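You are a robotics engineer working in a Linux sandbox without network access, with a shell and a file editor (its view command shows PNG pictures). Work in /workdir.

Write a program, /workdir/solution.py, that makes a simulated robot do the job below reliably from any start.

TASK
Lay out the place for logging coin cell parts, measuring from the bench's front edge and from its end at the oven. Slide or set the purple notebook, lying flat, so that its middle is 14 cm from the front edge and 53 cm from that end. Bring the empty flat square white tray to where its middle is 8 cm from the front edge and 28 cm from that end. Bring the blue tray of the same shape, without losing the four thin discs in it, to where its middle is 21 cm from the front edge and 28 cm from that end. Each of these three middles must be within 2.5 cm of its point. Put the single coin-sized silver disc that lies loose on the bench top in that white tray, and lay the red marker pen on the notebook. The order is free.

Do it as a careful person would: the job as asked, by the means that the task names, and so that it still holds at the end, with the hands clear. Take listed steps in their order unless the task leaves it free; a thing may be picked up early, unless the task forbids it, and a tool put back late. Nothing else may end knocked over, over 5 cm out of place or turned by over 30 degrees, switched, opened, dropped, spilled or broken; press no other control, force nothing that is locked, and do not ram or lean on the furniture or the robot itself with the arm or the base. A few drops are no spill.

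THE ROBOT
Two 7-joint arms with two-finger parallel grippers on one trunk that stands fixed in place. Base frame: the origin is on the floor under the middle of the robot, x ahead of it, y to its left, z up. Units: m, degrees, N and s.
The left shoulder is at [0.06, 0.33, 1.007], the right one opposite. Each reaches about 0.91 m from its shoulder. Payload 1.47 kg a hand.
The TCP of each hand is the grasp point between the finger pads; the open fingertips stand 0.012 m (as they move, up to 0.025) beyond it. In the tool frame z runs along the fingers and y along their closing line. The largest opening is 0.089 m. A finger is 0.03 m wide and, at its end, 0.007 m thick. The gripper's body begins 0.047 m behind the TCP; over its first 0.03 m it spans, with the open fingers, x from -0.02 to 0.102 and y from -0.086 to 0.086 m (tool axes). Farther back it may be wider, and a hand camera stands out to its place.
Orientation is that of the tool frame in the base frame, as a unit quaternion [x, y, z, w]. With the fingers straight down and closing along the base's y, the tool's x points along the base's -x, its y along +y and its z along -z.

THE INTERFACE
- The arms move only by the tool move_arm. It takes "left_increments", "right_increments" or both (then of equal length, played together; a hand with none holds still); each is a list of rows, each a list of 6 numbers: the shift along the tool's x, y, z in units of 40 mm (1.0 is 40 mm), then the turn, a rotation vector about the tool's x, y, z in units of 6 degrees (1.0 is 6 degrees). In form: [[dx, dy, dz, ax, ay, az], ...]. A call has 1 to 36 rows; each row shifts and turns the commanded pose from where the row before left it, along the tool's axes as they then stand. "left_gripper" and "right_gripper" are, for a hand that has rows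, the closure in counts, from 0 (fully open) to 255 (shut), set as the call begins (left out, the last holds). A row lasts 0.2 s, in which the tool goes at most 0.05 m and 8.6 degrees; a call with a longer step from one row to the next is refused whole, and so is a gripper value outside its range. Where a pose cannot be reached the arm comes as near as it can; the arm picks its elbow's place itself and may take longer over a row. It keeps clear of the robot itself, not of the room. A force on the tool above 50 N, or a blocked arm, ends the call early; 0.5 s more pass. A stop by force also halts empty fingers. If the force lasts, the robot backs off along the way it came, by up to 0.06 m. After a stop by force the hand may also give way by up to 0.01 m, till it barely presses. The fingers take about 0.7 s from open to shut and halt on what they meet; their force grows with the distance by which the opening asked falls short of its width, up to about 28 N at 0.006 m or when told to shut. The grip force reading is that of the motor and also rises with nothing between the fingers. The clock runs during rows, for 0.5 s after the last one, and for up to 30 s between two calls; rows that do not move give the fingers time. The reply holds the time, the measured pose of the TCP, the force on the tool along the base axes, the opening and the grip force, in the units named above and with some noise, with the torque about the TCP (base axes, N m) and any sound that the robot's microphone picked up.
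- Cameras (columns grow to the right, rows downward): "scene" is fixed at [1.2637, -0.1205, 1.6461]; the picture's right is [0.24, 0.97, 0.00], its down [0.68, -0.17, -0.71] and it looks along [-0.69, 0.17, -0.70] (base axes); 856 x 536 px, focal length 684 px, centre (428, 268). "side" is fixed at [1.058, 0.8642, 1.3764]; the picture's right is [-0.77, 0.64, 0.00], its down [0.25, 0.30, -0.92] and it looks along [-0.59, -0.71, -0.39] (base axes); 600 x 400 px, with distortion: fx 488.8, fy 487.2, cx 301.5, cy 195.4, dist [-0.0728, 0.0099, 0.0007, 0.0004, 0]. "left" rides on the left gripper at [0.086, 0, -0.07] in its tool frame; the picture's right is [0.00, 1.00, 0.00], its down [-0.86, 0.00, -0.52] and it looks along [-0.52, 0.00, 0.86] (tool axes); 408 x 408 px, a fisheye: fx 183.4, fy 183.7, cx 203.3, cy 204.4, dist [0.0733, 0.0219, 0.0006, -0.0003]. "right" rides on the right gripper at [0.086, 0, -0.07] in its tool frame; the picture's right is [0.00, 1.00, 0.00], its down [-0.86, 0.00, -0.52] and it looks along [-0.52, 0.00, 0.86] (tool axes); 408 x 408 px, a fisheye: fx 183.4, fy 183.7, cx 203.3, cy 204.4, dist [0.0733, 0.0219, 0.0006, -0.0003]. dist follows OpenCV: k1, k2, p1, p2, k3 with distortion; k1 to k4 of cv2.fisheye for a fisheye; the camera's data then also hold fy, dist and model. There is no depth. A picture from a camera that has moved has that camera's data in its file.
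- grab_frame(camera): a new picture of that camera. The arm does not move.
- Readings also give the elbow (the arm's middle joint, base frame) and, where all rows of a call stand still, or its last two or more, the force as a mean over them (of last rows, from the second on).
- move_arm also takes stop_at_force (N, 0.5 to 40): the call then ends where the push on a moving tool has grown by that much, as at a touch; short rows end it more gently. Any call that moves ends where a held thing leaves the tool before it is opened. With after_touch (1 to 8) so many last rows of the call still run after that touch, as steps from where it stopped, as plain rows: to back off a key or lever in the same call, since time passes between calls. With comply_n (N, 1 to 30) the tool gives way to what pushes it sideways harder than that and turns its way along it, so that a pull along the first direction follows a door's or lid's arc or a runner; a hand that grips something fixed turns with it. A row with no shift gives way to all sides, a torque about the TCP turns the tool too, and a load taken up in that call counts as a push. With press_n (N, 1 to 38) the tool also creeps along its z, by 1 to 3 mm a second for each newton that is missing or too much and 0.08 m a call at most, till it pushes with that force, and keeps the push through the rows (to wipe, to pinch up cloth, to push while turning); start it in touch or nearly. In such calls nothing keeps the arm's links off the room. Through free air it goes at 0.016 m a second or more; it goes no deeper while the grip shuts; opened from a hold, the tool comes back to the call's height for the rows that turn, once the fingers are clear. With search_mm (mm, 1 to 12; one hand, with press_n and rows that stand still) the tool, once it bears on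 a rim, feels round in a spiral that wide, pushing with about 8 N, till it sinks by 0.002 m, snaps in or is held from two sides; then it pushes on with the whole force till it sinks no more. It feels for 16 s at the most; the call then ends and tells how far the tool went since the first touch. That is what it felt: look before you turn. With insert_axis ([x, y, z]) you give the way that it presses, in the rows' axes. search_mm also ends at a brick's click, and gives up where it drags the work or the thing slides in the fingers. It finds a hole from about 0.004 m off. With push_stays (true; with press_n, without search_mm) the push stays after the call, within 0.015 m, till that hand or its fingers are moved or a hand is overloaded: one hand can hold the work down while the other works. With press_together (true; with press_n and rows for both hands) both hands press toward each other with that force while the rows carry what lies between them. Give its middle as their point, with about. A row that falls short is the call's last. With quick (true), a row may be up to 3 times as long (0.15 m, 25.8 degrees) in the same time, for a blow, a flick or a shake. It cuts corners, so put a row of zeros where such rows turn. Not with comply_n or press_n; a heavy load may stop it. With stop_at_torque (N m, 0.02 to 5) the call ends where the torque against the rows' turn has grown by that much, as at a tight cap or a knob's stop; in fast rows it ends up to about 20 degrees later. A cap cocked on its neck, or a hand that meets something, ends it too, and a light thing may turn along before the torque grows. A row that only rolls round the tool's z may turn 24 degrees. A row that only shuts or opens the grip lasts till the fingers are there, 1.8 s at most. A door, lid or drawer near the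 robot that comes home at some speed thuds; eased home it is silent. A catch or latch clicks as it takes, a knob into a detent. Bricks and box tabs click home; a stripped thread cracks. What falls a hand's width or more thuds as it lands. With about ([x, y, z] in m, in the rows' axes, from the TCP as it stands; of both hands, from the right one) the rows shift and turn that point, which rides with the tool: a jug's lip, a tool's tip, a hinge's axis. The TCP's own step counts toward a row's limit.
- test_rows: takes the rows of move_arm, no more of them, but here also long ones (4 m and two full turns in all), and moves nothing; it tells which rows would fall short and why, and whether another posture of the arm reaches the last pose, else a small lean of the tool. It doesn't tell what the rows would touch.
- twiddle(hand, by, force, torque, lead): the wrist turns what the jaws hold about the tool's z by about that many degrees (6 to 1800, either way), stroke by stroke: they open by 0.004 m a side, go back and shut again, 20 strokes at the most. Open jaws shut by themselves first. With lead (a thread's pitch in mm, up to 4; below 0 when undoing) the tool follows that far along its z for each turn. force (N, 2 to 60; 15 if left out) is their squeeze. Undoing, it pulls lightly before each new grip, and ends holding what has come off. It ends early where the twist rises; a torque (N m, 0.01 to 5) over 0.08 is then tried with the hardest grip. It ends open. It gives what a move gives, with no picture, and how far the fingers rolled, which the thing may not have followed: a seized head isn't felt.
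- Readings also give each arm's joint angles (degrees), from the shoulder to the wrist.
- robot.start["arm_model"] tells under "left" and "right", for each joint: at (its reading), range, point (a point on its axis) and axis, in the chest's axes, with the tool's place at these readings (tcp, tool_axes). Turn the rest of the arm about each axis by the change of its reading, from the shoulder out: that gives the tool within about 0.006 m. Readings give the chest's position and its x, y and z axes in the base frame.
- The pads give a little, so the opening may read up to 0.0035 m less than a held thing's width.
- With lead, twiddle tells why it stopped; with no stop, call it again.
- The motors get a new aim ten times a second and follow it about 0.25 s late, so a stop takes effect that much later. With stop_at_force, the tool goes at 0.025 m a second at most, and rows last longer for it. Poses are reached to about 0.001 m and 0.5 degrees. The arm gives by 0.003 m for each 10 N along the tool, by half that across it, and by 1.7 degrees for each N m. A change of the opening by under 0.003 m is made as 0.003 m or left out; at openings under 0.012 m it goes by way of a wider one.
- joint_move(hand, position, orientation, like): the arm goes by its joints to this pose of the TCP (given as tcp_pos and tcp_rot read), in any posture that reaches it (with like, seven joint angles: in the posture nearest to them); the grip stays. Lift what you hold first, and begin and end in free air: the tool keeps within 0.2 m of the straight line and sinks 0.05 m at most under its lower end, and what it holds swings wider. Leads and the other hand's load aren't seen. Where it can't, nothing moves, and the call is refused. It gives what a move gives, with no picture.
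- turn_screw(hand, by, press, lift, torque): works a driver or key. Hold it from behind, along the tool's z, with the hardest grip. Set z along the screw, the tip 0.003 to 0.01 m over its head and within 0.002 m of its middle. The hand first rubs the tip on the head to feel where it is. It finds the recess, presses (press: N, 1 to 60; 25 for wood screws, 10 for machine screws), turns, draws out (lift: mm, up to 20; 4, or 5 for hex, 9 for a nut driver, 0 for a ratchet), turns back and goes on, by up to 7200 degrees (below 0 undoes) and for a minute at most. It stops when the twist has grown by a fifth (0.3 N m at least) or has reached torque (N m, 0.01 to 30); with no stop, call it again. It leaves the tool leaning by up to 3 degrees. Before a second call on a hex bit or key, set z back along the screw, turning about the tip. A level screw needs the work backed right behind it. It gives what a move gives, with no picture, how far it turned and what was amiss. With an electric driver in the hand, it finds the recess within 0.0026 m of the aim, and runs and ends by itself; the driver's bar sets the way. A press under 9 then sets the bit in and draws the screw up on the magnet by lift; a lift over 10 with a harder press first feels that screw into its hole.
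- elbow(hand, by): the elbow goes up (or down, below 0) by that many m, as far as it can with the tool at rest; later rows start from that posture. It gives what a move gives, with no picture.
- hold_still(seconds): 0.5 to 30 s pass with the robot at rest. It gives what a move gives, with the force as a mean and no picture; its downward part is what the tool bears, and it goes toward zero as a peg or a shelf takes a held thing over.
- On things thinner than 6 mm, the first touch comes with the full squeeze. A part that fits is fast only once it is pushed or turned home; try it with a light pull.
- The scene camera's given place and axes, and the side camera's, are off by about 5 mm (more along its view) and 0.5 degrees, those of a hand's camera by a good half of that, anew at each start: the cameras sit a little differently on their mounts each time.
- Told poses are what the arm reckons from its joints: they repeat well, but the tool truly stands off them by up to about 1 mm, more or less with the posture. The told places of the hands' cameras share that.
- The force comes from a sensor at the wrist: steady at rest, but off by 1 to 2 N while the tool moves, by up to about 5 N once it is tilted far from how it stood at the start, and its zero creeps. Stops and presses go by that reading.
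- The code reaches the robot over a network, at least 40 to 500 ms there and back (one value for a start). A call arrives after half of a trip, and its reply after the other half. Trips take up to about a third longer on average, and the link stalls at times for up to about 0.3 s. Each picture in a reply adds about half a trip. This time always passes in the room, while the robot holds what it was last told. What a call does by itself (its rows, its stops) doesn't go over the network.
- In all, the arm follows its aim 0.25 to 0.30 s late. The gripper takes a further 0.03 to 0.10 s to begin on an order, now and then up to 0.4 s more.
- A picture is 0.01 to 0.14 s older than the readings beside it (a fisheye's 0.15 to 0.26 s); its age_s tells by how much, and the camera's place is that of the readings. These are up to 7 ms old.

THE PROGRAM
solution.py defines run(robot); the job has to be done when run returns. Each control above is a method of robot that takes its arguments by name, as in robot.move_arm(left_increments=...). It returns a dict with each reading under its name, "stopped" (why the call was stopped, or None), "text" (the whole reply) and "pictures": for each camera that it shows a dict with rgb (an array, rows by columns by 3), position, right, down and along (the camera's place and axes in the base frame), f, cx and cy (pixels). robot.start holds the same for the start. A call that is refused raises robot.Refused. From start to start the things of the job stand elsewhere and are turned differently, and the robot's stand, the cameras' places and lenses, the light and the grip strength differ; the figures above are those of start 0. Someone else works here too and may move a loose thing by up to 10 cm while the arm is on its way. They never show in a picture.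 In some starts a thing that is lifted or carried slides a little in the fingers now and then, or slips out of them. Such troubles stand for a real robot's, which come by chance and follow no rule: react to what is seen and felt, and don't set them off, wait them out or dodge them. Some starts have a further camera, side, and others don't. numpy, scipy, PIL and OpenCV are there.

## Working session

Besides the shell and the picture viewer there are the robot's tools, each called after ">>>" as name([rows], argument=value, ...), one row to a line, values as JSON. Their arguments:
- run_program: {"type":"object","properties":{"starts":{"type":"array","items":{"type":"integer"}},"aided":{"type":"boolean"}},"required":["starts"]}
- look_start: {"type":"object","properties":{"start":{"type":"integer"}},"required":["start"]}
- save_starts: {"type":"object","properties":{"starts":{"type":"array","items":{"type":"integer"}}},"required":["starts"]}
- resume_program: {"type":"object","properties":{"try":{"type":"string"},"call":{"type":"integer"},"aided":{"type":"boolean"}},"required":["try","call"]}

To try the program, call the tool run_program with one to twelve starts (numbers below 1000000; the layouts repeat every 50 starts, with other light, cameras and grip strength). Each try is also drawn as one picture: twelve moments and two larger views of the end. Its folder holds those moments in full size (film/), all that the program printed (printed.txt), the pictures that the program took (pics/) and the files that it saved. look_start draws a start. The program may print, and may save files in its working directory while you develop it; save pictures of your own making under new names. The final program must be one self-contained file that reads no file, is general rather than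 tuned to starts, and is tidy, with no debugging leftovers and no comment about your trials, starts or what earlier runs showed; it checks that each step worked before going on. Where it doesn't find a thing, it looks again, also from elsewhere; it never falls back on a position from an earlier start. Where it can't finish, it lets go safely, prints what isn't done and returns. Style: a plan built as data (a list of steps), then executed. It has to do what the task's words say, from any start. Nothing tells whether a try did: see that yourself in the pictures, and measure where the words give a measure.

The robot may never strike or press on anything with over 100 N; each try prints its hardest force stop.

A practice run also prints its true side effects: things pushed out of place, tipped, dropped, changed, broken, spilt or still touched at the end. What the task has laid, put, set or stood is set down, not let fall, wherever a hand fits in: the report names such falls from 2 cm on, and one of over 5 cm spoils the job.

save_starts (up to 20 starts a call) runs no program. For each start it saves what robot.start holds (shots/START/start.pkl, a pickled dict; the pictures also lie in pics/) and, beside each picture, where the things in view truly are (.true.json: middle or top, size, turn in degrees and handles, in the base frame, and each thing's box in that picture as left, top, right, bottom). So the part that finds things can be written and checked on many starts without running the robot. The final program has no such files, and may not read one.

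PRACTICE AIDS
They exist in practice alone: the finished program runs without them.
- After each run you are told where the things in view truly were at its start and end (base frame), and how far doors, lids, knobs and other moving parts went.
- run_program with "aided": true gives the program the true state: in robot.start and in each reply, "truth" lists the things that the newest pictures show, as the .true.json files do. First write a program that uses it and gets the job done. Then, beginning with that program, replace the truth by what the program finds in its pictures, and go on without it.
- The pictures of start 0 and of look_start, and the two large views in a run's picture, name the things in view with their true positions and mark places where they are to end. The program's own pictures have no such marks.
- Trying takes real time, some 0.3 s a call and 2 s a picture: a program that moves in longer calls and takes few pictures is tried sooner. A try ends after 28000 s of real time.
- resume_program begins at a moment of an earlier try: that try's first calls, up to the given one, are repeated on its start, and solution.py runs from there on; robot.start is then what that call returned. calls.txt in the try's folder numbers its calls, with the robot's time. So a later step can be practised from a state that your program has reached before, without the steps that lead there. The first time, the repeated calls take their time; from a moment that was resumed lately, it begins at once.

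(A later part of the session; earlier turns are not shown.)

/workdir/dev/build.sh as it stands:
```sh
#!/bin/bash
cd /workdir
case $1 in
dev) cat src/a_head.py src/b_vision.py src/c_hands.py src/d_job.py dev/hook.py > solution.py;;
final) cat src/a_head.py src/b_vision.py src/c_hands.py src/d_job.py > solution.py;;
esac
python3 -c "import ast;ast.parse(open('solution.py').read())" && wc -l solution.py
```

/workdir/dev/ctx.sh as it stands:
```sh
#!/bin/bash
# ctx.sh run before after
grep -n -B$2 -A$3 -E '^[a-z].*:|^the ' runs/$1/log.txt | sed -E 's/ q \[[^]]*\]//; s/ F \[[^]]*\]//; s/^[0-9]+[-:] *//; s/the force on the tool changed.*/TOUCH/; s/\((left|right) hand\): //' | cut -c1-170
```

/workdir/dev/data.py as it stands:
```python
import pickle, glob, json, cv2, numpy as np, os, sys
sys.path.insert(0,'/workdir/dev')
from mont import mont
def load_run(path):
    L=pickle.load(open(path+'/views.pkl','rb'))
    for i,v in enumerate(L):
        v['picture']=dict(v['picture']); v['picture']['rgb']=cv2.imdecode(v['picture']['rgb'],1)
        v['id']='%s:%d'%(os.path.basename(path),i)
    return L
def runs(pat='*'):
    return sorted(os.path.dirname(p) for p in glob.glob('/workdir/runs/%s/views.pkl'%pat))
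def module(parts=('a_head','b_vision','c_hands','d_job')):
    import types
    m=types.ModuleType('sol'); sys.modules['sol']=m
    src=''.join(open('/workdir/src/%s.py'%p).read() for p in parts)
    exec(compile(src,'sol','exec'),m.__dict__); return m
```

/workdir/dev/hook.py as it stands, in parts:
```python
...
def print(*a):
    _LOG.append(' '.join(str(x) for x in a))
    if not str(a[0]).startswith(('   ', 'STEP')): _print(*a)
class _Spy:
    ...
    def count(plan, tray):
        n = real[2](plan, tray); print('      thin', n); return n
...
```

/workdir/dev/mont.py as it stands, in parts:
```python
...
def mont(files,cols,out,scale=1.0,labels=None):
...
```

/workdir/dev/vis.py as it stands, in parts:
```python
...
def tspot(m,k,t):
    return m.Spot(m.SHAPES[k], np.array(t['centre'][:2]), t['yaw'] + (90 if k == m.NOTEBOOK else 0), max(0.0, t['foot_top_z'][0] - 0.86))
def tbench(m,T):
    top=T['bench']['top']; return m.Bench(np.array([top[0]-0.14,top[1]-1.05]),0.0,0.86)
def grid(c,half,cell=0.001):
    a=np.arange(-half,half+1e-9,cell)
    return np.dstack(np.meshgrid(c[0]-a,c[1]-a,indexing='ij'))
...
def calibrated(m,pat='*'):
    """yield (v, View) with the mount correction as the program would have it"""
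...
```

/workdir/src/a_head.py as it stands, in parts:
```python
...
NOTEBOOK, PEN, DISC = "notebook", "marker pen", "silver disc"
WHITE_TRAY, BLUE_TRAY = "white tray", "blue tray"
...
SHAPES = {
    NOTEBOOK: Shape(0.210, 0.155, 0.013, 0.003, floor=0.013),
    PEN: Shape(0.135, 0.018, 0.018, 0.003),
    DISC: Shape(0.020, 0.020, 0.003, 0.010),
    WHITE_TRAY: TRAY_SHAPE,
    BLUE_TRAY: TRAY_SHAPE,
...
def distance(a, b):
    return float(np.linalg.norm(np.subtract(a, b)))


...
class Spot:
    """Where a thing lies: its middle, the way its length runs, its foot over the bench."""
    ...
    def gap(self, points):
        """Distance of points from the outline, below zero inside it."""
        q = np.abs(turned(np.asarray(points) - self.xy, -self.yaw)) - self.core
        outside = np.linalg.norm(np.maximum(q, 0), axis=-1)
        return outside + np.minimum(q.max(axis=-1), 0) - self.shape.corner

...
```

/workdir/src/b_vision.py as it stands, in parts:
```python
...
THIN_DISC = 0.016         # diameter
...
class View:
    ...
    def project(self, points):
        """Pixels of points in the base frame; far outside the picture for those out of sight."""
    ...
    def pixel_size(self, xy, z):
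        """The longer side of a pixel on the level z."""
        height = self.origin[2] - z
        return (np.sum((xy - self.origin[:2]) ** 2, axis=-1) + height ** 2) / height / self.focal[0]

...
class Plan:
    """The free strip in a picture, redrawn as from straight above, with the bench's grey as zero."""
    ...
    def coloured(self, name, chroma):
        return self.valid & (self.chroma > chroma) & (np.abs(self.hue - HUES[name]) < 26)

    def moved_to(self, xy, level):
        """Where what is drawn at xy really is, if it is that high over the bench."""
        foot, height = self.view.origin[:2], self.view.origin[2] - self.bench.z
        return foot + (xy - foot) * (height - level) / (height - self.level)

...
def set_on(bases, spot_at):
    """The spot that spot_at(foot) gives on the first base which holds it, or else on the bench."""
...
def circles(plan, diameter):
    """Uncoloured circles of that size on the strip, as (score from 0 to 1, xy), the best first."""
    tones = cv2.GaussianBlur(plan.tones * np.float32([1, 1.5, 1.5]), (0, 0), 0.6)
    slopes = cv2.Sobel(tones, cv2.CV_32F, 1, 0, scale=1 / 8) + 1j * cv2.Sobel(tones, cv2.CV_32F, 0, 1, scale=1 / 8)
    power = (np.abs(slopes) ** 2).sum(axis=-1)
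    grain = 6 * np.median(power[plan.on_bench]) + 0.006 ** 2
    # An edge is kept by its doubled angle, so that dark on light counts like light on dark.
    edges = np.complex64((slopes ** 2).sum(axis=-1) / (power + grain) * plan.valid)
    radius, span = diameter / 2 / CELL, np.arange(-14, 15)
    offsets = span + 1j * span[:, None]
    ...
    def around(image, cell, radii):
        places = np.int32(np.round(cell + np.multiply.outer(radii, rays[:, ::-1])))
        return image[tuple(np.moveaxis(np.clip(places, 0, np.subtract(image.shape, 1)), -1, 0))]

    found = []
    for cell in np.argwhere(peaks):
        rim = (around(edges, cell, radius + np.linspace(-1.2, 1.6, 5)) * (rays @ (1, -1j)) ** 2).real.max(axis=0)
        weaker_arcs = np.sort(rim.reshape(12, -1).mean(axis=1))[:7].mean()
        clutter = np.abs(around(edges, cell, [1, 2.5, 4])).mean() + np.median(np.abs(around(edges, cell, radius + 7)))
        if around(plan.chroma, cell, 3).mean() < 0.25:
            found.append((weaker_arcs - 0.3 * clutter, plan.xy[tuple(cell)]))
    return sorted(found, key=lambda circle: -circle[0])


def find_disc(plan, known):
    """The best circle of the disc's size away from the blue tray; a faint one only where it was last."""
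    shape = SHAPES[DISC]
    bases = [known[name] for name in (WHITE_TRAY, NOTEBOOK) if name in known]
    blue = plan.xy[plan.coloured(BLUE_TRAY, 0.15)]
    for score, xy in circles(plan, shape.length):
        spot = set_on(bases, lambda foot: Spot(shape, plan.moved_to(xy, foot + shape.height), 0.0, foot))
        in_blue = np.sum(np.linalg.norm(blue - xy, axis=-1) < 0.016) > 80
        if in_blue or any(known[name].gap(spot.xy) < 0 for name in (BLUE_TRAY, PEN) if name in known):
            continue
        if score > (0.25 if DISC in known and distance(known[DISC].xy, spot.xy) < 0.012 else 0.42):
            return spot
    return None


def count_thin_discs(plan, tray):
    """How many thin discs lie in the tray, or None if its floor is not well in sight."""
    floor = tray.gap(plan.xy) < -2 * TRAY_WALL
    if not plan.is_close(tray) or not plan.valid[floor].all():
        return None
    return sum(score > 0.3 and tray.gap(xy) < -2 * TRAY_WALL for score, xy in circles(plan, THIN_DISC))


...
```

View /workdir/runs/011_start24/film.png

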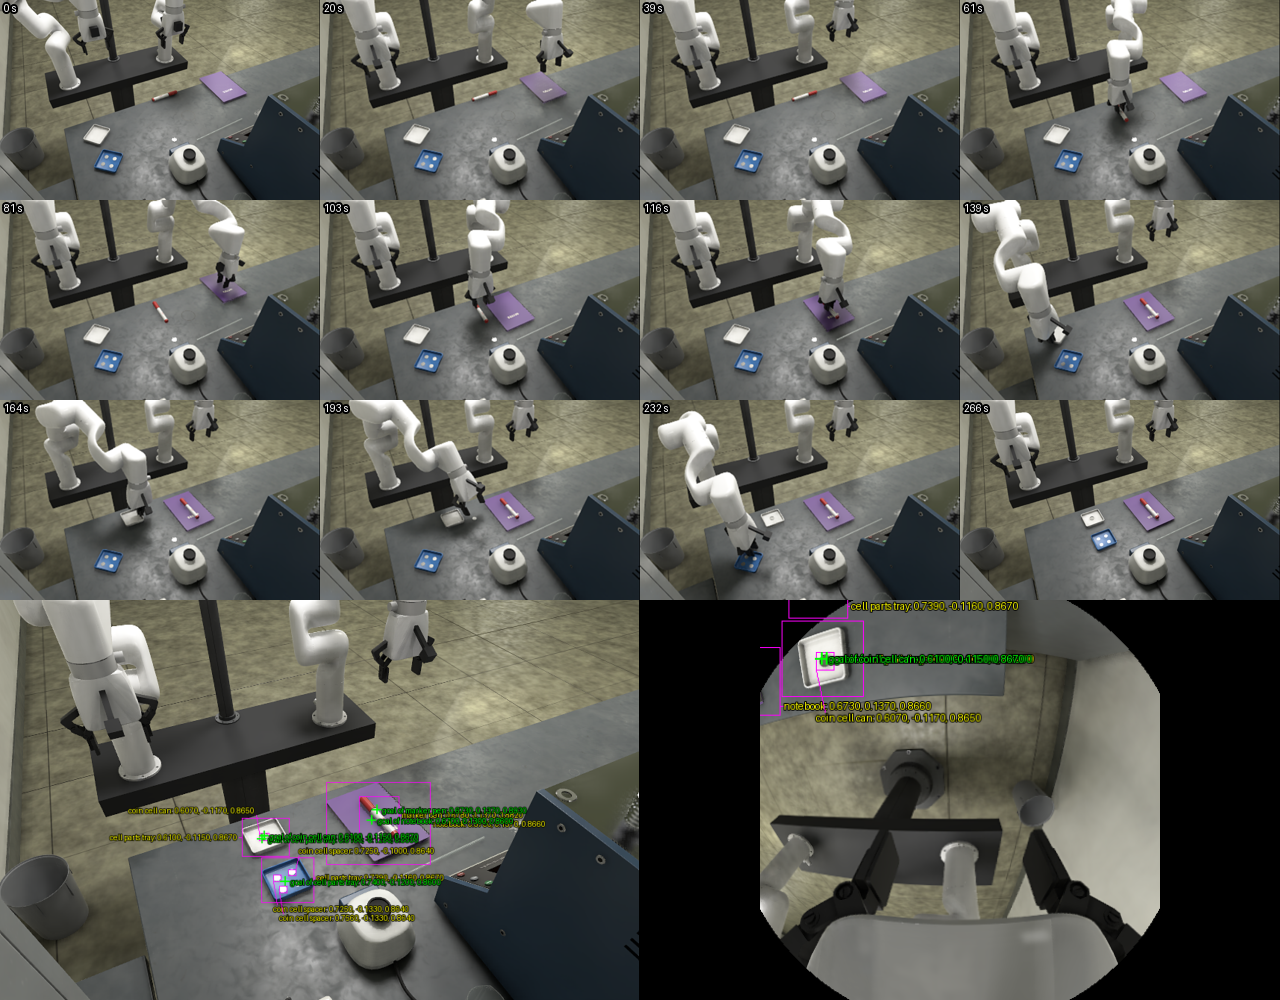

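```bash
cd /workdir && python3 - <<'E'
import json,glob,os,collections,numpy as np
D=collections.defaultdict(list)
for s in sorted(int(os.path.basename(p)) for p in glob.glob('shots/*')):
    T={}
    for f in glob.glob(f'shots/{s}/pics/*.true.json'):
        for t in json.load(open(f))['things']:
            T[(t['name'],tuple(t.get('centre',t.get('top'))))]=t
    top=[k[1] for k in T if k[0].startswith('front strip')][0]
    for (n,c),t in T.items():
        D[n].append((s,round(c[0]-top[0]+0.14,3),round(c[1]-top[1]+1.05,3),t.get('size'),t.get('yaw')))
for n,v in D.items():
    a=np.array([x[1:3] for x in v]); print(n,len(v),a.min(0),a.max(0),v[0][3],v[0][4])
E
ls shots | tr '\n' ' '; cut -c1-200 runs/011_start9/log.txt | sed 's/ q \[[^]]*\]//' | grep -E 'sees|STEP|TRUE|^[a-z]' | head -32
```

```text
notebook 30 [0.074 0.572] [0.179 0.922] [0.155, 0.21, 0.013] -90.0
front strip of the bench 30 [0.14 1.05] [0.14 1.05] [2.0, 0.24] -90.0
cell parts tray 60 [0.038 0.097] [0.27 0.2 ] [0.085, 0.08, 0.014] 154.0
coin cell can 30 [0.01  0.202] [0.27 0.54] [0.02, 0.02, 0.003] 43.0
marker pen 30 [0.013 0.35 ] [0.161 0.481] [0.135, 0.02, 0.018] -1.0
coin cell spacer 78 [0.158 0.083] [0.286 0.216] [0.016, 0.016, 0.001] 46.0
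stirring rod 9 [0.3 0.6] [0.3 0.6] [0.25, 0.007, 0.007] -88.0
pellet press power button 3 [0.4   0.545] [0.4   0.545] None None
pellet press release button 2 [0.427 0.545] [0.427 0.545] None None
teaspoon 4 [0.31 1.18] [0.31 1.18] [0.14, 0.029, 0.014] -86.0
0 1 10 11 12 13 14 15 16 17 18 19 2 20 21 22 23 24 25 26 27 28 29 3 4 5 6 7 8 9    #4 v3 sees blue tray~ [ 0.75  -0.258] -37 err 0.5; white tray [ 0.563 -0.206] -29 err 1.6; marker pen~ [ 0.558 -0.014] -15 err 1.9; silver disc~ [ 0.667 -0.007] 0 err 1.0 (0.2s)
   #6 v3 sees blue tray~ [ 0.749 -0.261] -37 err 3.0; white tray [ 0.562 -0.209] -30 err 2.5; marker pen~ [ 0.559 -0.018] -15 err 2.7; silver disc~ [ 0.666 -0.011] 0 err 4.6 (0.2s)
   #9 v4 sees white tray~ [ 0.564 -0.206] -29 err 1.5; marker pen [ 0.559 -0.012] -15 err 3.3; silver disc [ 0.669 -0.005] 0 err 2.1 (0.3s)
   #11 v5 sees notebook [0.652 0.271] 0 err 0.8; silver disc~ [0.7   0.701] 0 err 708.6 (0.3s)
   #14 v6 sees white tray [ 0.561 -0.21 ] -28 err 4.1; marker pen [ 0.556 -0.013] -15 err 4.1; silver disc [ 0.667 -0.007] 0 err 1.0 (0.1s)
STEP notebook
   #21 v7 sees notebook [0.654 0.271] 0 err 2.1; marker pen~ [ 0.56  -0.012] -16 err 2.7; silver disc~ [ 0.668 -0.001] 0 err 5.9 (0.3s)
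   #23 v8 sees notebook [0.653 0.27 ] -0 err 2.1 (0.1s)
      TRUE notebook now [0.657, 0.272, 0.866] yaw -90.0 tilt 0 (was [0.652, 0.272, 0.866] yaw -90.0)
      TRUE notebook now [0.631, 0.136, 0.866] yaw -90.0 tilt 0 (was [0.657, 0.272, 0.866] yaw -90.0)
   #33 v9 sees notebook [0.633 0.133] -0 err 3.3; marker pen [ 0.56  -0.013] -16 err 1.7; silver disc [ 0.669 -0.008] 0 err 1.5 (0.4s)
STEP notebook
   #35 v10 sees notebook [0.632 0.134] 0 err 1.8; marker pen [ 0.559 -0.013] -16 err 2.1; silver disc [ 0.667 -0.007] 0 err 1.0 (0.4s)
   #37 v11 sees notebook [0.632 0.133] -0 err 3.2; silver disc [ 0.669 -0.007] 0 err 1.0 (0.2s)
      TRUE notebook now [0.622, 0.135, 0.866] yaw -90.0 tilt 0 (was [0.631, 0.136, 0.866] yaw -90.0)
   #47 v12 sees notebook [0.623 0.132] -0 err 3.2; white tray~ [ 0.564 -0.202] -30 err 5.4; marker pen [ 0.559 -0.013] -16 err 1.9; silver disc [ 0.668 -0.008] 0 err 1.1 (0.4s)
STEP marker pen
   #49 v13 sees white tray~ [ 0.562 -0.205] 60 err 3.1; marker pen [ 0.557 -0.012] -16 err 4.1; silver disc [ 0.669 -0.006] 0 err 1.3 (0.3s)
   #53 v14 sees marker pen [ 0.553 -0.011] -15 err 7.9; silver disc [ 0.666 -0.008] 0 err 2.3 (0.1s)
      TRUE marker pen now [0.56, -0.014, 0.889] yaw -16.0 tilt 1 (was [0.56, -0.014, 0.869] yaw -16.0)
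      TRUE marker pen now [0.626, 0.131, 0.889] yaw 0.0 tilt 1 (was [0.56, -0.014, 0.889] yaw -16.0)
   #57 v15 sees silver disc [ 0.667 -0.007] 0 err 1.0 (0.1s)
      TRUE marker pen now [0.626, 0.131, 0.882] yaw 0.0 tilt 1 (was [0.626, 0.131, 0.889] yaw 0.0)
   #62 v16 sees notebook [0.623 0.133] -0 err 2.2; marker pen [0.623 0.133] -1 err 4.0; silver disc [ 0.669 -0.003] 0 err 4.0 (0.1s)
STEP white tray
   #65 v17 sees white tray [ 0.563 -0.206] -30 err 1.3; silver disc~ [ 0.666 -0.008] 0 err 2.3 (0.1s)
   #69 v18 sees white tray [ 0.563 -0.208] -30 err 1.1; silver disc~ [ 0.667 -0.009] 0 err 2.4 (0.2s)
      TRUE white tray now [0.564, -0.207, 0.873] yaw -30.0 tilt 0 (was [0.564, -0.206, 0.867] yaw -30.0)
      TRUE white tray now [0.562, -0.118, 0.874] yaw 0.0 tilt 0 (was [0.564, -0.207, 0.873] yaw -30.0)
      TRUE white tray now [0.562, -0.118, 0.867] yaw 0.0 tilt 0 (was [0.562, -0.118, 0.874] yaw 0.0)
   #77 v19 sees white tray [ 0.562 -0.117] 1 err 0.7; silver disc [ 0.667 -0.007] 0 err 1.0 (0.2s)
STEP silver disc
```

```bash
cd /workdir/dev && cat > show.py <<'E'
import sys; sys.path.insert(0,'/workdir/dev')
from vis import *
ims=[];lab=[]
for a in sys.argv[1:]:
    r,i=a.split(':'); L=load_run('/workdir/runs/'+r)
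    for k in i.split(','):
        ims.append(L[int(k)]['picture']['rgb'][...,::-1]); lab.append(r[4:]+':'+k)
mont(ims,min(4,len(ims)),'/workdir/dev/m1.png',1.0 if len(ims)>2 else 1.6,lab)
E
python3 show.py 011_start9:5 011_start5:14
```

```text
(no output)
```

View /workdir/dev/m1.png

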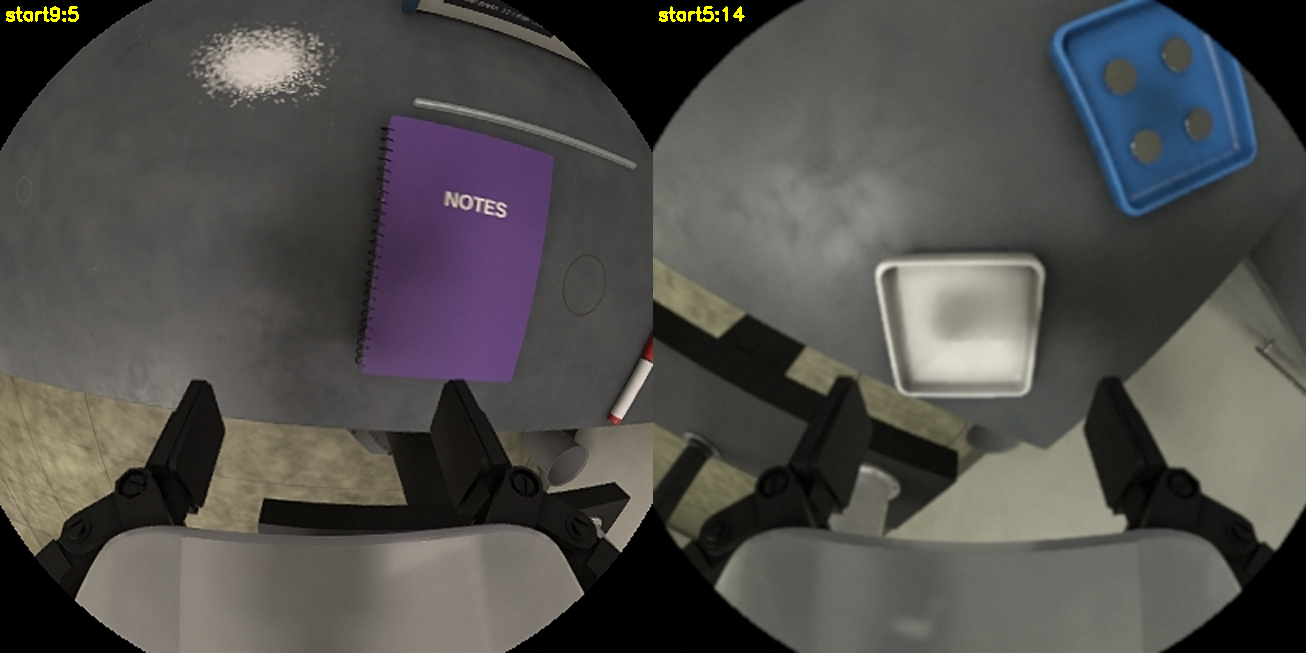

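```bash
cd /workdir/dev && cat > circ.py <<'E'
import sys; sys.path.insert(0,'/workdir/dev')
from vis import *
m=module()
out=[]
for v,V in calibrated(m,sys.argv[1]):
    T=v['T']; b=tbench(m,T)
    if v.get('holding'): continue
    plan=m.Plan(V,b)
    if not plan.on_bench.any(): continue
    for c in m.circles(plan,0.02):
        score,xy=c[:2]
        if score<0.2: continue
        if m.BLUE_TRAY in T and tspot(m,m.BLUE_TRAY,T[m.BLUE_TRAY]).gap(xy)<0.004: continue
        true=m.DISC in T and m.distance(xy,T[m.DISC]['centre'][:2])<0.012
        intray=m.WHITE_TRAY in T and tspot(m,m.WHITE_TRAY,T[m.WHITE_TRAY]).gap(xy)<0
        r=np.linalg.norm(plan.xy-xy,axis=-1)
        i,j=np.unravel_index(r.argmin(),r.shape)
        inner=plan.tones[(r<0.007)&plan.valid]; outer=plan.tones[(r>0.0135)&(r<0.018)&plan.valid]
        d=(np.median(inner,0)-np.median(outer,0))
        con=np.linalg.norm(d*[1,1.5,1.5])
        px=V.pixel_size(xy,0.86)
        crop=cv2.remap(v['picture']['rgb'][...,::-1].copy(),np.float32(V.project(np.dstack([grid(xy,0.02,0.0005),np.full((81,81),0.863)]))),None,cv2.INTER_LINEAR)
        out.append(dict(id=v['id'],true=true,intray=intray,score=score,con=con,d=d,px=px,xy=xy,crop=crop))
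pickle.dump(out,open('/tmp/circ_%s.pkl'%sys.argv[2],'wb'))
E
(python3 circ.py '00*' a &  python3 circ.py '01*' b; wait); cat > circ2.py <<'E'
import pickle,glob,numpy as np,sys
sys.path.insert(0,'/workdir/dev'); from mont import mont
import cv2
O=[o for f in glob.glob('/tmp/circ_*.pkl') for o in pickle.load(open(f,'rb'))]
for name,S in (('true bench',[o for o in O if o['true'] and not o['intray']]),('true tray',[o for o in O if o['true'] and o['intray']])):
    print(name,len(S),'score',np.percentile([o['score'] for o in S],[0,5,25,50]).round(2),'con',np.percentile([o['con'] for o in S],[0,2,5,10,25,50]).round(2))
F=sorted([o for o in O if not o['true']],key=lambda o:-o['score'])
print(len(F))
for o in F[:24]: print(o['id'],'%.2f con %.2f px %.1f'%(o['score'],o['con'],o['px']*1000),o['xy'].round(3))
Tr=sorted([o for o in O if o['true'] and not o['intray']],key=lambda o:o['con'])[:24]
ims=[]
for o in F[:24]+Tr:
    im=cv2.resize(o['crop'],(110,110)); cv2.putText(im,'%.2f %.2f'%(o['score'],o['con']),(2,12),0,0.4,(0,255,0) if o['true'] else (0,0,255),1); ims.append(im)
mont(ims,12,'/workdir/dev/m1.png')
E
python3 circ2.py
```

```text
true bench 225 score [0.29 0.42 0.57 0.66] con [0.11 0.12 0.14 0.15 0.2  0.31]
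true tray 104 score [0.25 0.3  0.59 0.73] con [0.   0.02 0.02 0.05 0.25 0.51]
164
011_start9:5 0.43 con 0.01 px 3.6 [0.7   0.701]
008_start3:5 0.40 con 0.00 px 3.2 [0.645 0.65 ]
008_start3:3 0.38 con 0.01 px 3.3 [0.648 0.649]
011_start12:38 0.37 con 0.87 px 2.5 [0.623 0.119]
011_start3:7 0.36 con 0.00 px 3.3 [0.645 0.65 ]
011_start12:10 0.35 con 0.01 px 2.6 [0.651 0.7  ]
010_start2:38 0.35 con 0.99 px 2.0 [0.729 0.158]
011_start6:28 0.34 con 0.85 px 2.6 [0.673 0.122]
008_start12:17 0.34 con 0.85 px 2.6 [0.626 0.122]
008_start10:16 0.34 con 0.90 px 1.4 [0.665 0.098]
011_start3:5 0.33 con 0.00 px 3.6 [0.646 0.65 ]
010_start2:44 0.32 con 0.85 px 2.6 [0.728 0.12 ]
011_start8:11 0.32 con 0.66 px 1.2 [ 0.565 -0.024]
010_start2:23 0.31 con 0.89 px 1.8 [0.73  0.117]
008_start6:5 0.31 con 0.02 px 3.1 [0.699 0.7  ]
011_start24:15 0.31 con 0.77 px 1.2 [0.604 0.014]
010_start0:29 0.31 con 0.86 px 1.3 [0.671 0.113]
010_start7:21 0.31 con 0.92 px 2.0 [0.728 0.171]
011_start6:7 0.30 con 0.02 px 3.2 [0.7   0.702]
011_start5:5 0.30 con 0.01 px 3.6 [0.653 0.697]
007_start2:11 0.30 con 0.01 px 2.1 [0.75  0.697]
011_start8:22 0.30 con 0.32 px 0.6 [0.736 0.027]
008_start10:17 0.30 con 0.77 px 2.6 [0.665 0.067]
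007_start2:19 0.30 con 0.01 px 2.1 [0.751 0.697]
```

View /workdir/dev/m1.png

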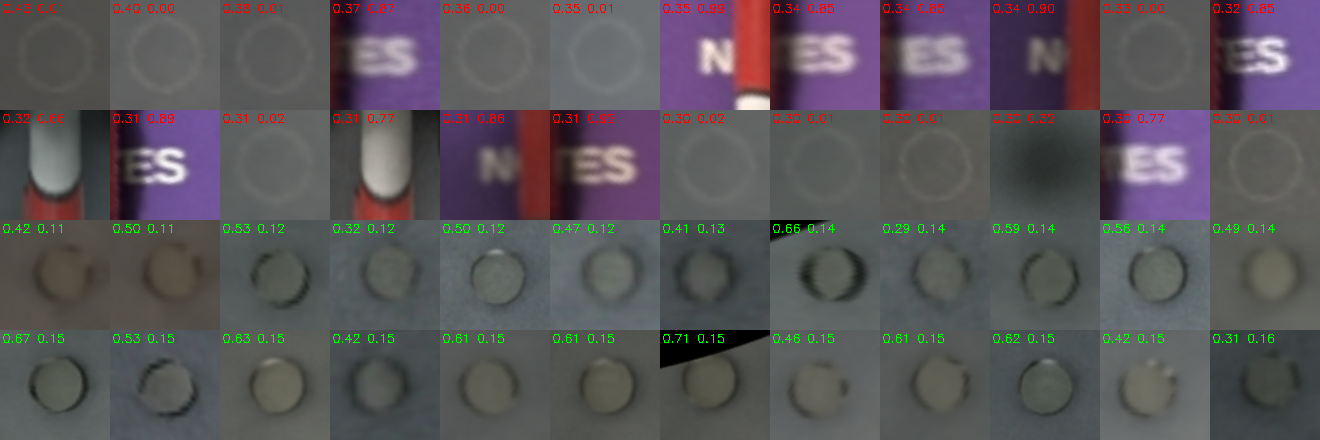

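```bash
cd /workdir && python3 - <<'E'
p='src/b_vision.py'; s=open(p).read()
def rep(a,b,cnt=1):
    global s
    assert s.count(a)==cnt,(a,s.count(a))
    s=s.replace(a,b)
rep('''    """Uncoloured circles of that size on the strip, as (score from 0 to 1, xy), the best first."""''',
'''    """Uncoloured circles of that size on the strip, the best first: a score from 0 to 1, the centre,
    and how much the inside differs from the ground round it."""''')
rep('''        if around(plan.chroma, cell, 3).mean() < 0.25:
            found.append((weaker_arcs - 0.3 * clutter, plan.xy[tuple(cell)]))
''','''        face, ground = radius * np.array([0.2, 0.4, 0.6]), radius + np.array([4, 6, 8])
        inside, outside = (np.median(around(tones, cell, radii), axis=(0, 1)) for radii in (face, ground))
        if around(plan.chroma, cell, face).mean() < 0.25:
            found.append((weaker_arcs - 0.3 * clutter, plan.xy[tuple(cell)], distance(inside, outside)))
''')
rep('''    """The best circle of the disc's size away from the blue tray; a faint one only where it was last."""''',
'''    """The best circle of the disc's size that is no ring stain and not in the blue tray.
    A faint one counts only where the disc was last."""''')
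rep('''    for score, xy in circles(plan, shape.length):''','''    for score, xy, contrast in circles(plan, shape.length):''')
rep('''        if in_blue or any(known''','''        stain = contrast < 0.06 and spot.foot == 0
        if stain or in_blue or any(known''')
rep("for score, xy in circles(plan, THIN_DISC))","for score, xy, _ in circles(plan, THIN_DISC))")
open(p,'w').write(s)
E
cd dev; (python3 circ.py '00*' a &  python3 circ.py '01*' b; wait); python3 circ2.py | head -12; python3 evalv.py '011*' 12 | tail -25; cd ..; dev/ctx.sh 011_start12 7 4 | tail -26; cut -c1-200 runs/011_start24/log.txt | sed 's/ q \[[^]]*\]//' | grep -B3 -A3 "press_n': 4"
```

```text
true bench 225 score [0.29 0.42 0.57 0.66] con [0.11 0.12 0.14 0.15 0.2  0.31]
true tray 104 score [0.25 0.3  0.59 0.73] con [0.   0.02 0.02 0.05 0.25 0.51]
164
011_start9:5 0.43 con 0.01 px 3.6 [0.7   0.701]
008_start3:5 0.40 con 0.00 px 3.2 [0.645 0.65 ]
008_start3:3 0.38 con 0.01 px 3.3 [0.648 0.649]
011_start12:38 0.37 con 0.87 px 2.5 [0.623 0.119]
011_start3:7 0.36 con 0.00 px 3.3 [0.645 0.65 ]
011_start12:10 0.35 con 0.01 px 2.6 [0.651 0.7  ]
010_start2:38 0.35 con 0.99 px 2.0 [0.729 0.158]
011_start6:28 0.34 con 0.85 px 2.6 [0.673 0.122]
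008_start12:17 0.34 con 0.85 px 2.6 [0.626 0.122]
--
#75 t129.6 move_ r n15 {'stop_at_force': 3.0} pos [0.5179, -0.2425, 0.8927] w 0.0269  
#76 v22 sees blue tray [ 0.63  -0.253] -2 err 1.9; white tray [ 0.497 -0.276] -35 err 0.3 (0.2s)
#77 t131.4 move_ r n1 {'right_gripper': 255} pos [0.5179, -0.2425, 0.8928] w 0.0027  
TRUE white tray now [0.498, -0.275, 0.874] yaw 146.0 tilt 0 (was [0.498, -0.275, 0.867] yaw 146.0)
#78 t132.3 move_ r n1  pos [0.5178, -0.2427, 0.8999] w 0.0027  
TRUE white tray now [0.501, -0.241, 0.867] yaw 153.0 tilt 0 (was [0.498, -0.275, 0.874] yaw 146.0)
#79 t134.1 move_ r n11  pos [0.5143, -0.1541, 0.8998] w 0.0000  7 the held thing left the tool; the commanded pose is now the 
white tray: the right hand has no proper hold (opening 0.0000 m)
#80 t136.1 move_ r n2  pos [0.5148, -0.1535, 0.9348] w 0.0000  
#81 t137.6 move_ r n1 {'right_gripper': 0} pos [0.5149, -0.1535, 0.9351] w 0.0887  
#82 t139.1 move_ r n4  pos [0.4522, -0.2818, 0.9598] w 0.0887  
#83 v23 sees blue tray [ 0.632 -0.253] -3 err 0.5; white tray [ 0.501 -0.24 ] -26 err 0.9 (0.2s)
--
#120 v32 sees blue tray [ 0.632 -0.252] -3 err 0.5 (0.1s)
thin None
#121 t201.9 move_ r n1 {'right_gripper': 255} pos [0.6282, -0.2155, 0.8926] w 0.0027  
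TRUE blue tray now [0.632, -0.254, 0.874] yaw 178.0 tilt 0 (was [0.632, -0.254, 0.867] yaw 178.0)
#122 t202.8 move_ r n1  pos [0.6277, -0.2155, 0.8998] w 0.0027  
TRUE blue tray now [0.632, -0.204, 0.867] yaw 173.0 tilt 0 (was [0.632, -0.254, 0.874] yaw 178.0)
#123 t204.9 move_ r n9  pos [0.6329, -0.125, 0.8993] w 0.0000  7 the held thing left the tool; the commanded pose is now the 
blue tray: the right hand has no proper hold (opening 0.0000 m)
#124 t206.0 move_ r n2  pos [0.6328, -0.1252, 0.9378] w 0.0000  
#125 t207.5 move_ r n1 {'right_gripper': 0} pos [0.633, -0.1252, 0.938] w 0.0887  
#126 t209.8 move_ r n4  pos [0.5885, -0.2582, 0.9607] w 0.0887  
#127 v33 sees blue tray [ 0.632 -0.203] -6 err 0.9; white tray~ [ 0.512 -0.117] 0 err 0.2 (0.2s)
   #97 t178.7 move_ r n1 {'right_gripper': 254} pos [0.7913, -0.0034, 0.9388] w 0.0000 F [0.2, -0.4, -0.7]  
   #98 t180.4 move_ r n3  pos [0.7911, -0.0032, 0.9072] w 0.0000 F [0.2, -0.1, -0.2]  
   #99 t183.0 move_ r n9 {'stop_at_force': 3.0} pos [0.7911, -0.0034, 0.8886] w 0.0000 F [0.0, -0.4, 0.3]  9 (right hand): the force on the tool changed by as much as was 
   #100 t184.5 move_ r n3 {'press_n': 4.0} pos [0.793, -0.002, 0.8886] w 0.0000 F [-1.0, -0.7, 3.6]  
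      TRUE silver disc now [0.658, -0.025, 0.861] yaw 23.0 tilt 0 (was [0.793, -0.002, 0.861] yaw 15.0)
   #101 t188.6 move_ r n16 {'press_n': 4.0} pos [0.653, -0.0272, 0.8885] w 0.0000 F [6.3, 0.6, 15.4]  
      TRUE silver disc now [0.649, -0.026, 0.861] yaw 25.0 tilt 0 (was [0.658, -0.025, 0.861] yaw 23.0)
   #102 t190.1 move_ r n3  pos [0.6479, -0.0286, 0.9217] w 0.0000 F [0.0, -0.2, -0.4]  
   #103 t191.2 move_ r n1  pos [0.6533, -0.0273, 0.9405] w 0.0000 F [0.3, -0.1, -0.3]  Traceback (most recent call last):
  File "/workdir/dev/circ.py", line 10, in <module>
    for c in m.circles(plan,0.02):
             ~~~~~~~~~^^^^^^^^^^^
  File "sol", line 474, in circles
  File "sol", line 474, in <genexpr>
  File "sol", line 466, in around
    return _wrapfunc(a, 'clip', a_min, a_max, out=out, **kwargs)
    return bound(*args, **kwds)
    return um.clip(a, min, max, out=out, **kwargs)
           ~~~~~~~^^^^^^^^^^^^^^^^^^^^^^^^^^^^^^^^
ValueError: operands could not be broadcast together with shapes (3,48,2) () (3,) 
Traceback (most recent call last):
  File "/workdir/dev/circ.py", line 10, in <module>
    for c in m.circles(plan,0.02):
             ~~~~~~~~~^^^^^^^^^^^
  File "sol", line 474, in circles
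  File "sol", line 474, in <genexpr>
  File "sol", line 466, in around
ValueError: operands could not be broadcast together with shapes (3,48,2) () (3,) 
Traceback (most recent call last):
  File "/workdir/dev/evalv.py", line 11, in <module>
    P=m.Plan(V,B); F=m.find_things(P,seen)
                     ~~~~~~~~~~~~~^^^^^^^^
  File "sol", line 512, in find_things
  File "sol", line 486, in find_disc
  File "sol", line 474, in circles
  File "sol", line 474, in <genexpr>
  File "sol", line 466, in around
ValueError: operands could not be broadcast together with shapes (3,48,2) () (3,) 
```

```bash
cd /workdir && sed -i 's/np.subtract(image.shape, 1)/np.subtract(image.shape[:2], 1)/' src/b_vision.py && cd dev; (python3 circ.py '00*' a &  python3 circ.py '01*' b; wait); python3 circ2.py | head -14; python3 evalv.py '011*' 12 | tail -25; ./build.sh dev
```

```text
true bench 225 score [0.29 0.42 0.57 0.66] con [0.11 0.12 0.14 0.15 0.2  0.31]
true tray 104 score [0.25 0.3  0.59 0.73] con [0.   0.02 0.02 0.05 0.25 0.51]
165
011_start9:5 0.43 con 0.01 px 3.6 [0.7   0.701]
008_start3:5 0.40 con 0.00 px 3.2 [0.645 0.65 ]
008_start3:3 0.38 con 0.01 px 3.3 [0.648 0.649]
011_start12:38 0.37 con 0.87 px 2.5 [0.623 0.119]
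011_start3:7 0.36 con 0.00 px 3.3 [0.645 0.65 ]
011_start12:10 0.35 con 0.01 px 2.6 [0.651 0.7  ]
010_start2:38 0.35 con 0.99 px 2.0 [0.729 0.158]
011_start6:28 0.34 con 0.85 px 2.6 [0.673 0.122]
008_start12:17 0.34 con 0.85 px 2.6 [0.626 0.122]
008_start10:16 0.34 con 0.90 px 1.4 [0.665 0.098]
011_start3:5 0.33 con 0.00 px 3.6 [0.646 0.65 ]
notebook     px 1.5-2.5 found 8/8 (+11) err med 2.6 p90 5.7 max 8.1
notebook     px 2.5-9.0 found 3/3 (+6) err med 4.7 p90 6.3 max 6.8
   missed []
   bad []
marker pen   px 0.0-1.5 found 44/47 (+0) err med 3.7 p90 6.7 max 9.0
marker pen   px 1.5-2.5 found 32/33 (+0) err med 2.3 p90 4.2 max 5.9
marker pen   px 2.5-9.0 found 16/18 (+0) err med 2.4 p90 3.1 max 6.7
   missed [('start4:28', 0.97, 2.7), ('start8:4', 0.79, 1.5), ('start8:6', 1.0, 1.3), ('start9:14', 1.0, 0.9), ('start9:23', 1.0, 1.5)]
   bad []
silver disc  px 0.0-1.5 found 71/77 (+1) err med 1.0 p90 2.2 max 3.5
silver disc  px 1.5-2.5 found 36/38 (+2) err med 2.2 p90 5.4 max 6.7
silver disc  px 2.5-9.0 found 26/26 (+1) err med 2.8 p90 6.1 max 9.5
   missed [('start12:38', 1.0, 1.5), ('start12:39', 1.0, 1.0), ('start24:35', 1.0, 1.5), ('start24:36', 1.0, 1.1), ('start3:25', 1.0, 1.5), ('start4:28', 1.0, 1.5), ('start4:29', 1.0, 1.0), ('start6:28', 1.0, 1.5)]
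   bad []
white tray   px 0.0-1.5 found 55/57 (+9) err med 1.4 p90 3.1 max 22.5
white tray   px 1.5-2.5 found 29/29 (+10) err med 2.1 p90 4.0 max 10.4
white tray   px 2.5-9.0 found 14/14 (+5) err med 3.9 p90 8.8 max 16.4
   missed [('start8:16', 0.89, 1.1), ('start8:20', 0.81, 1.3)]
   bad [('start5:14', 1.0, 1.1, [-11.0, 19.0], 0, 0.0), ('start5:19', 0.67, 2.9, [-15.0, -7.0], -2, 0.0)]
blue tray    px 0.0-1.5 found 39/39 (+20) err med 1.2 p90 2.6 max 7.0
blue tray    px 1.5-2.5 found 18/18 (+12) err med 2.0 p90 3.9 max 7.6
blue tray    px 2.5-9.0 found 13/13 (+10) err med 3.0 p90 5.1 max 11.0
   missed []
   bad []
counts 36 []
1310 solution.py
```

```bash
cd /workdir && python3 - <<'E'
p='src/b_vision.py'; s=open(p).read()
i=s.index('def find_disc'); j=s.index('def count_thin')
s=s[:i]+'''def find_disc(plan, known):
    """The best circle of the disc's size that is no ring stain and not in the blue tray.

    A faint one counts only where the disc was last, and never among the notebook's lettering.
    """
    shape = SHAPES[DISC]
    bases = [known[name] for name in (WHITE_TRAY, NOTEBOOK) if name in known]
    tinted = [plan.xy[plan.coloured(name, 0.15)] for name in (BLUE_TRAY, NOTEBOOK)]
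    for score, xy, contrast in circles(plan, shape.length):
        spot = set_on(bases, lambda foot: Spot(shape, plan.moved_to(xy, foot + shape.height), 0.0, foot))
        on_blue, on_purple = (np.sum(np.linalg.norm(cells - xy, axis=-1) < 0.016) > 80 for cells in tinted)
        stain = contrast < 0.06 and spot.foot == 0
        if stain or on_blue or any(known[name].gap(spot.xy) < 0 for name in (BLUE_TRAY, PEN) if name in known):
            continue
        expected = DISC in known and distance(known[DISC].xy, spot.xy) < 0.012
        if score > (0.52 if on_purple else 0.25 if expected else 0.42):
            return spot
    return None


'''+s[j:]
open(p,'w').write(s)
E
dev/build.sh dev; cd dev; python3 evalv.py '011_start[34]' 12 | grep -A5 'silver disc  px 0'
```

```text
1313 solution.py
silver disc  px 0.0-1.5 found 14/16 (+0) err med 1.2 p90 3.1 max 3.5
silver disc  px 1.5-2.5 found 10/11 (+1) err med 4.1 p90 6.1 max 6.7
silver disc  px 2.5-9.0 found 5/5 (+1) err med 4.3 p90 8.1 max 9.5
   missed [('start3:25', 1.0, 1.5), ('start4:28', 1.0, 1.5), ('start4:29', 1.0, 1.0)]
   bad []
white tray   px 0.0-1.5 found 12/12 (+1) err med 1.9 p90 4.5 max 5.2
```

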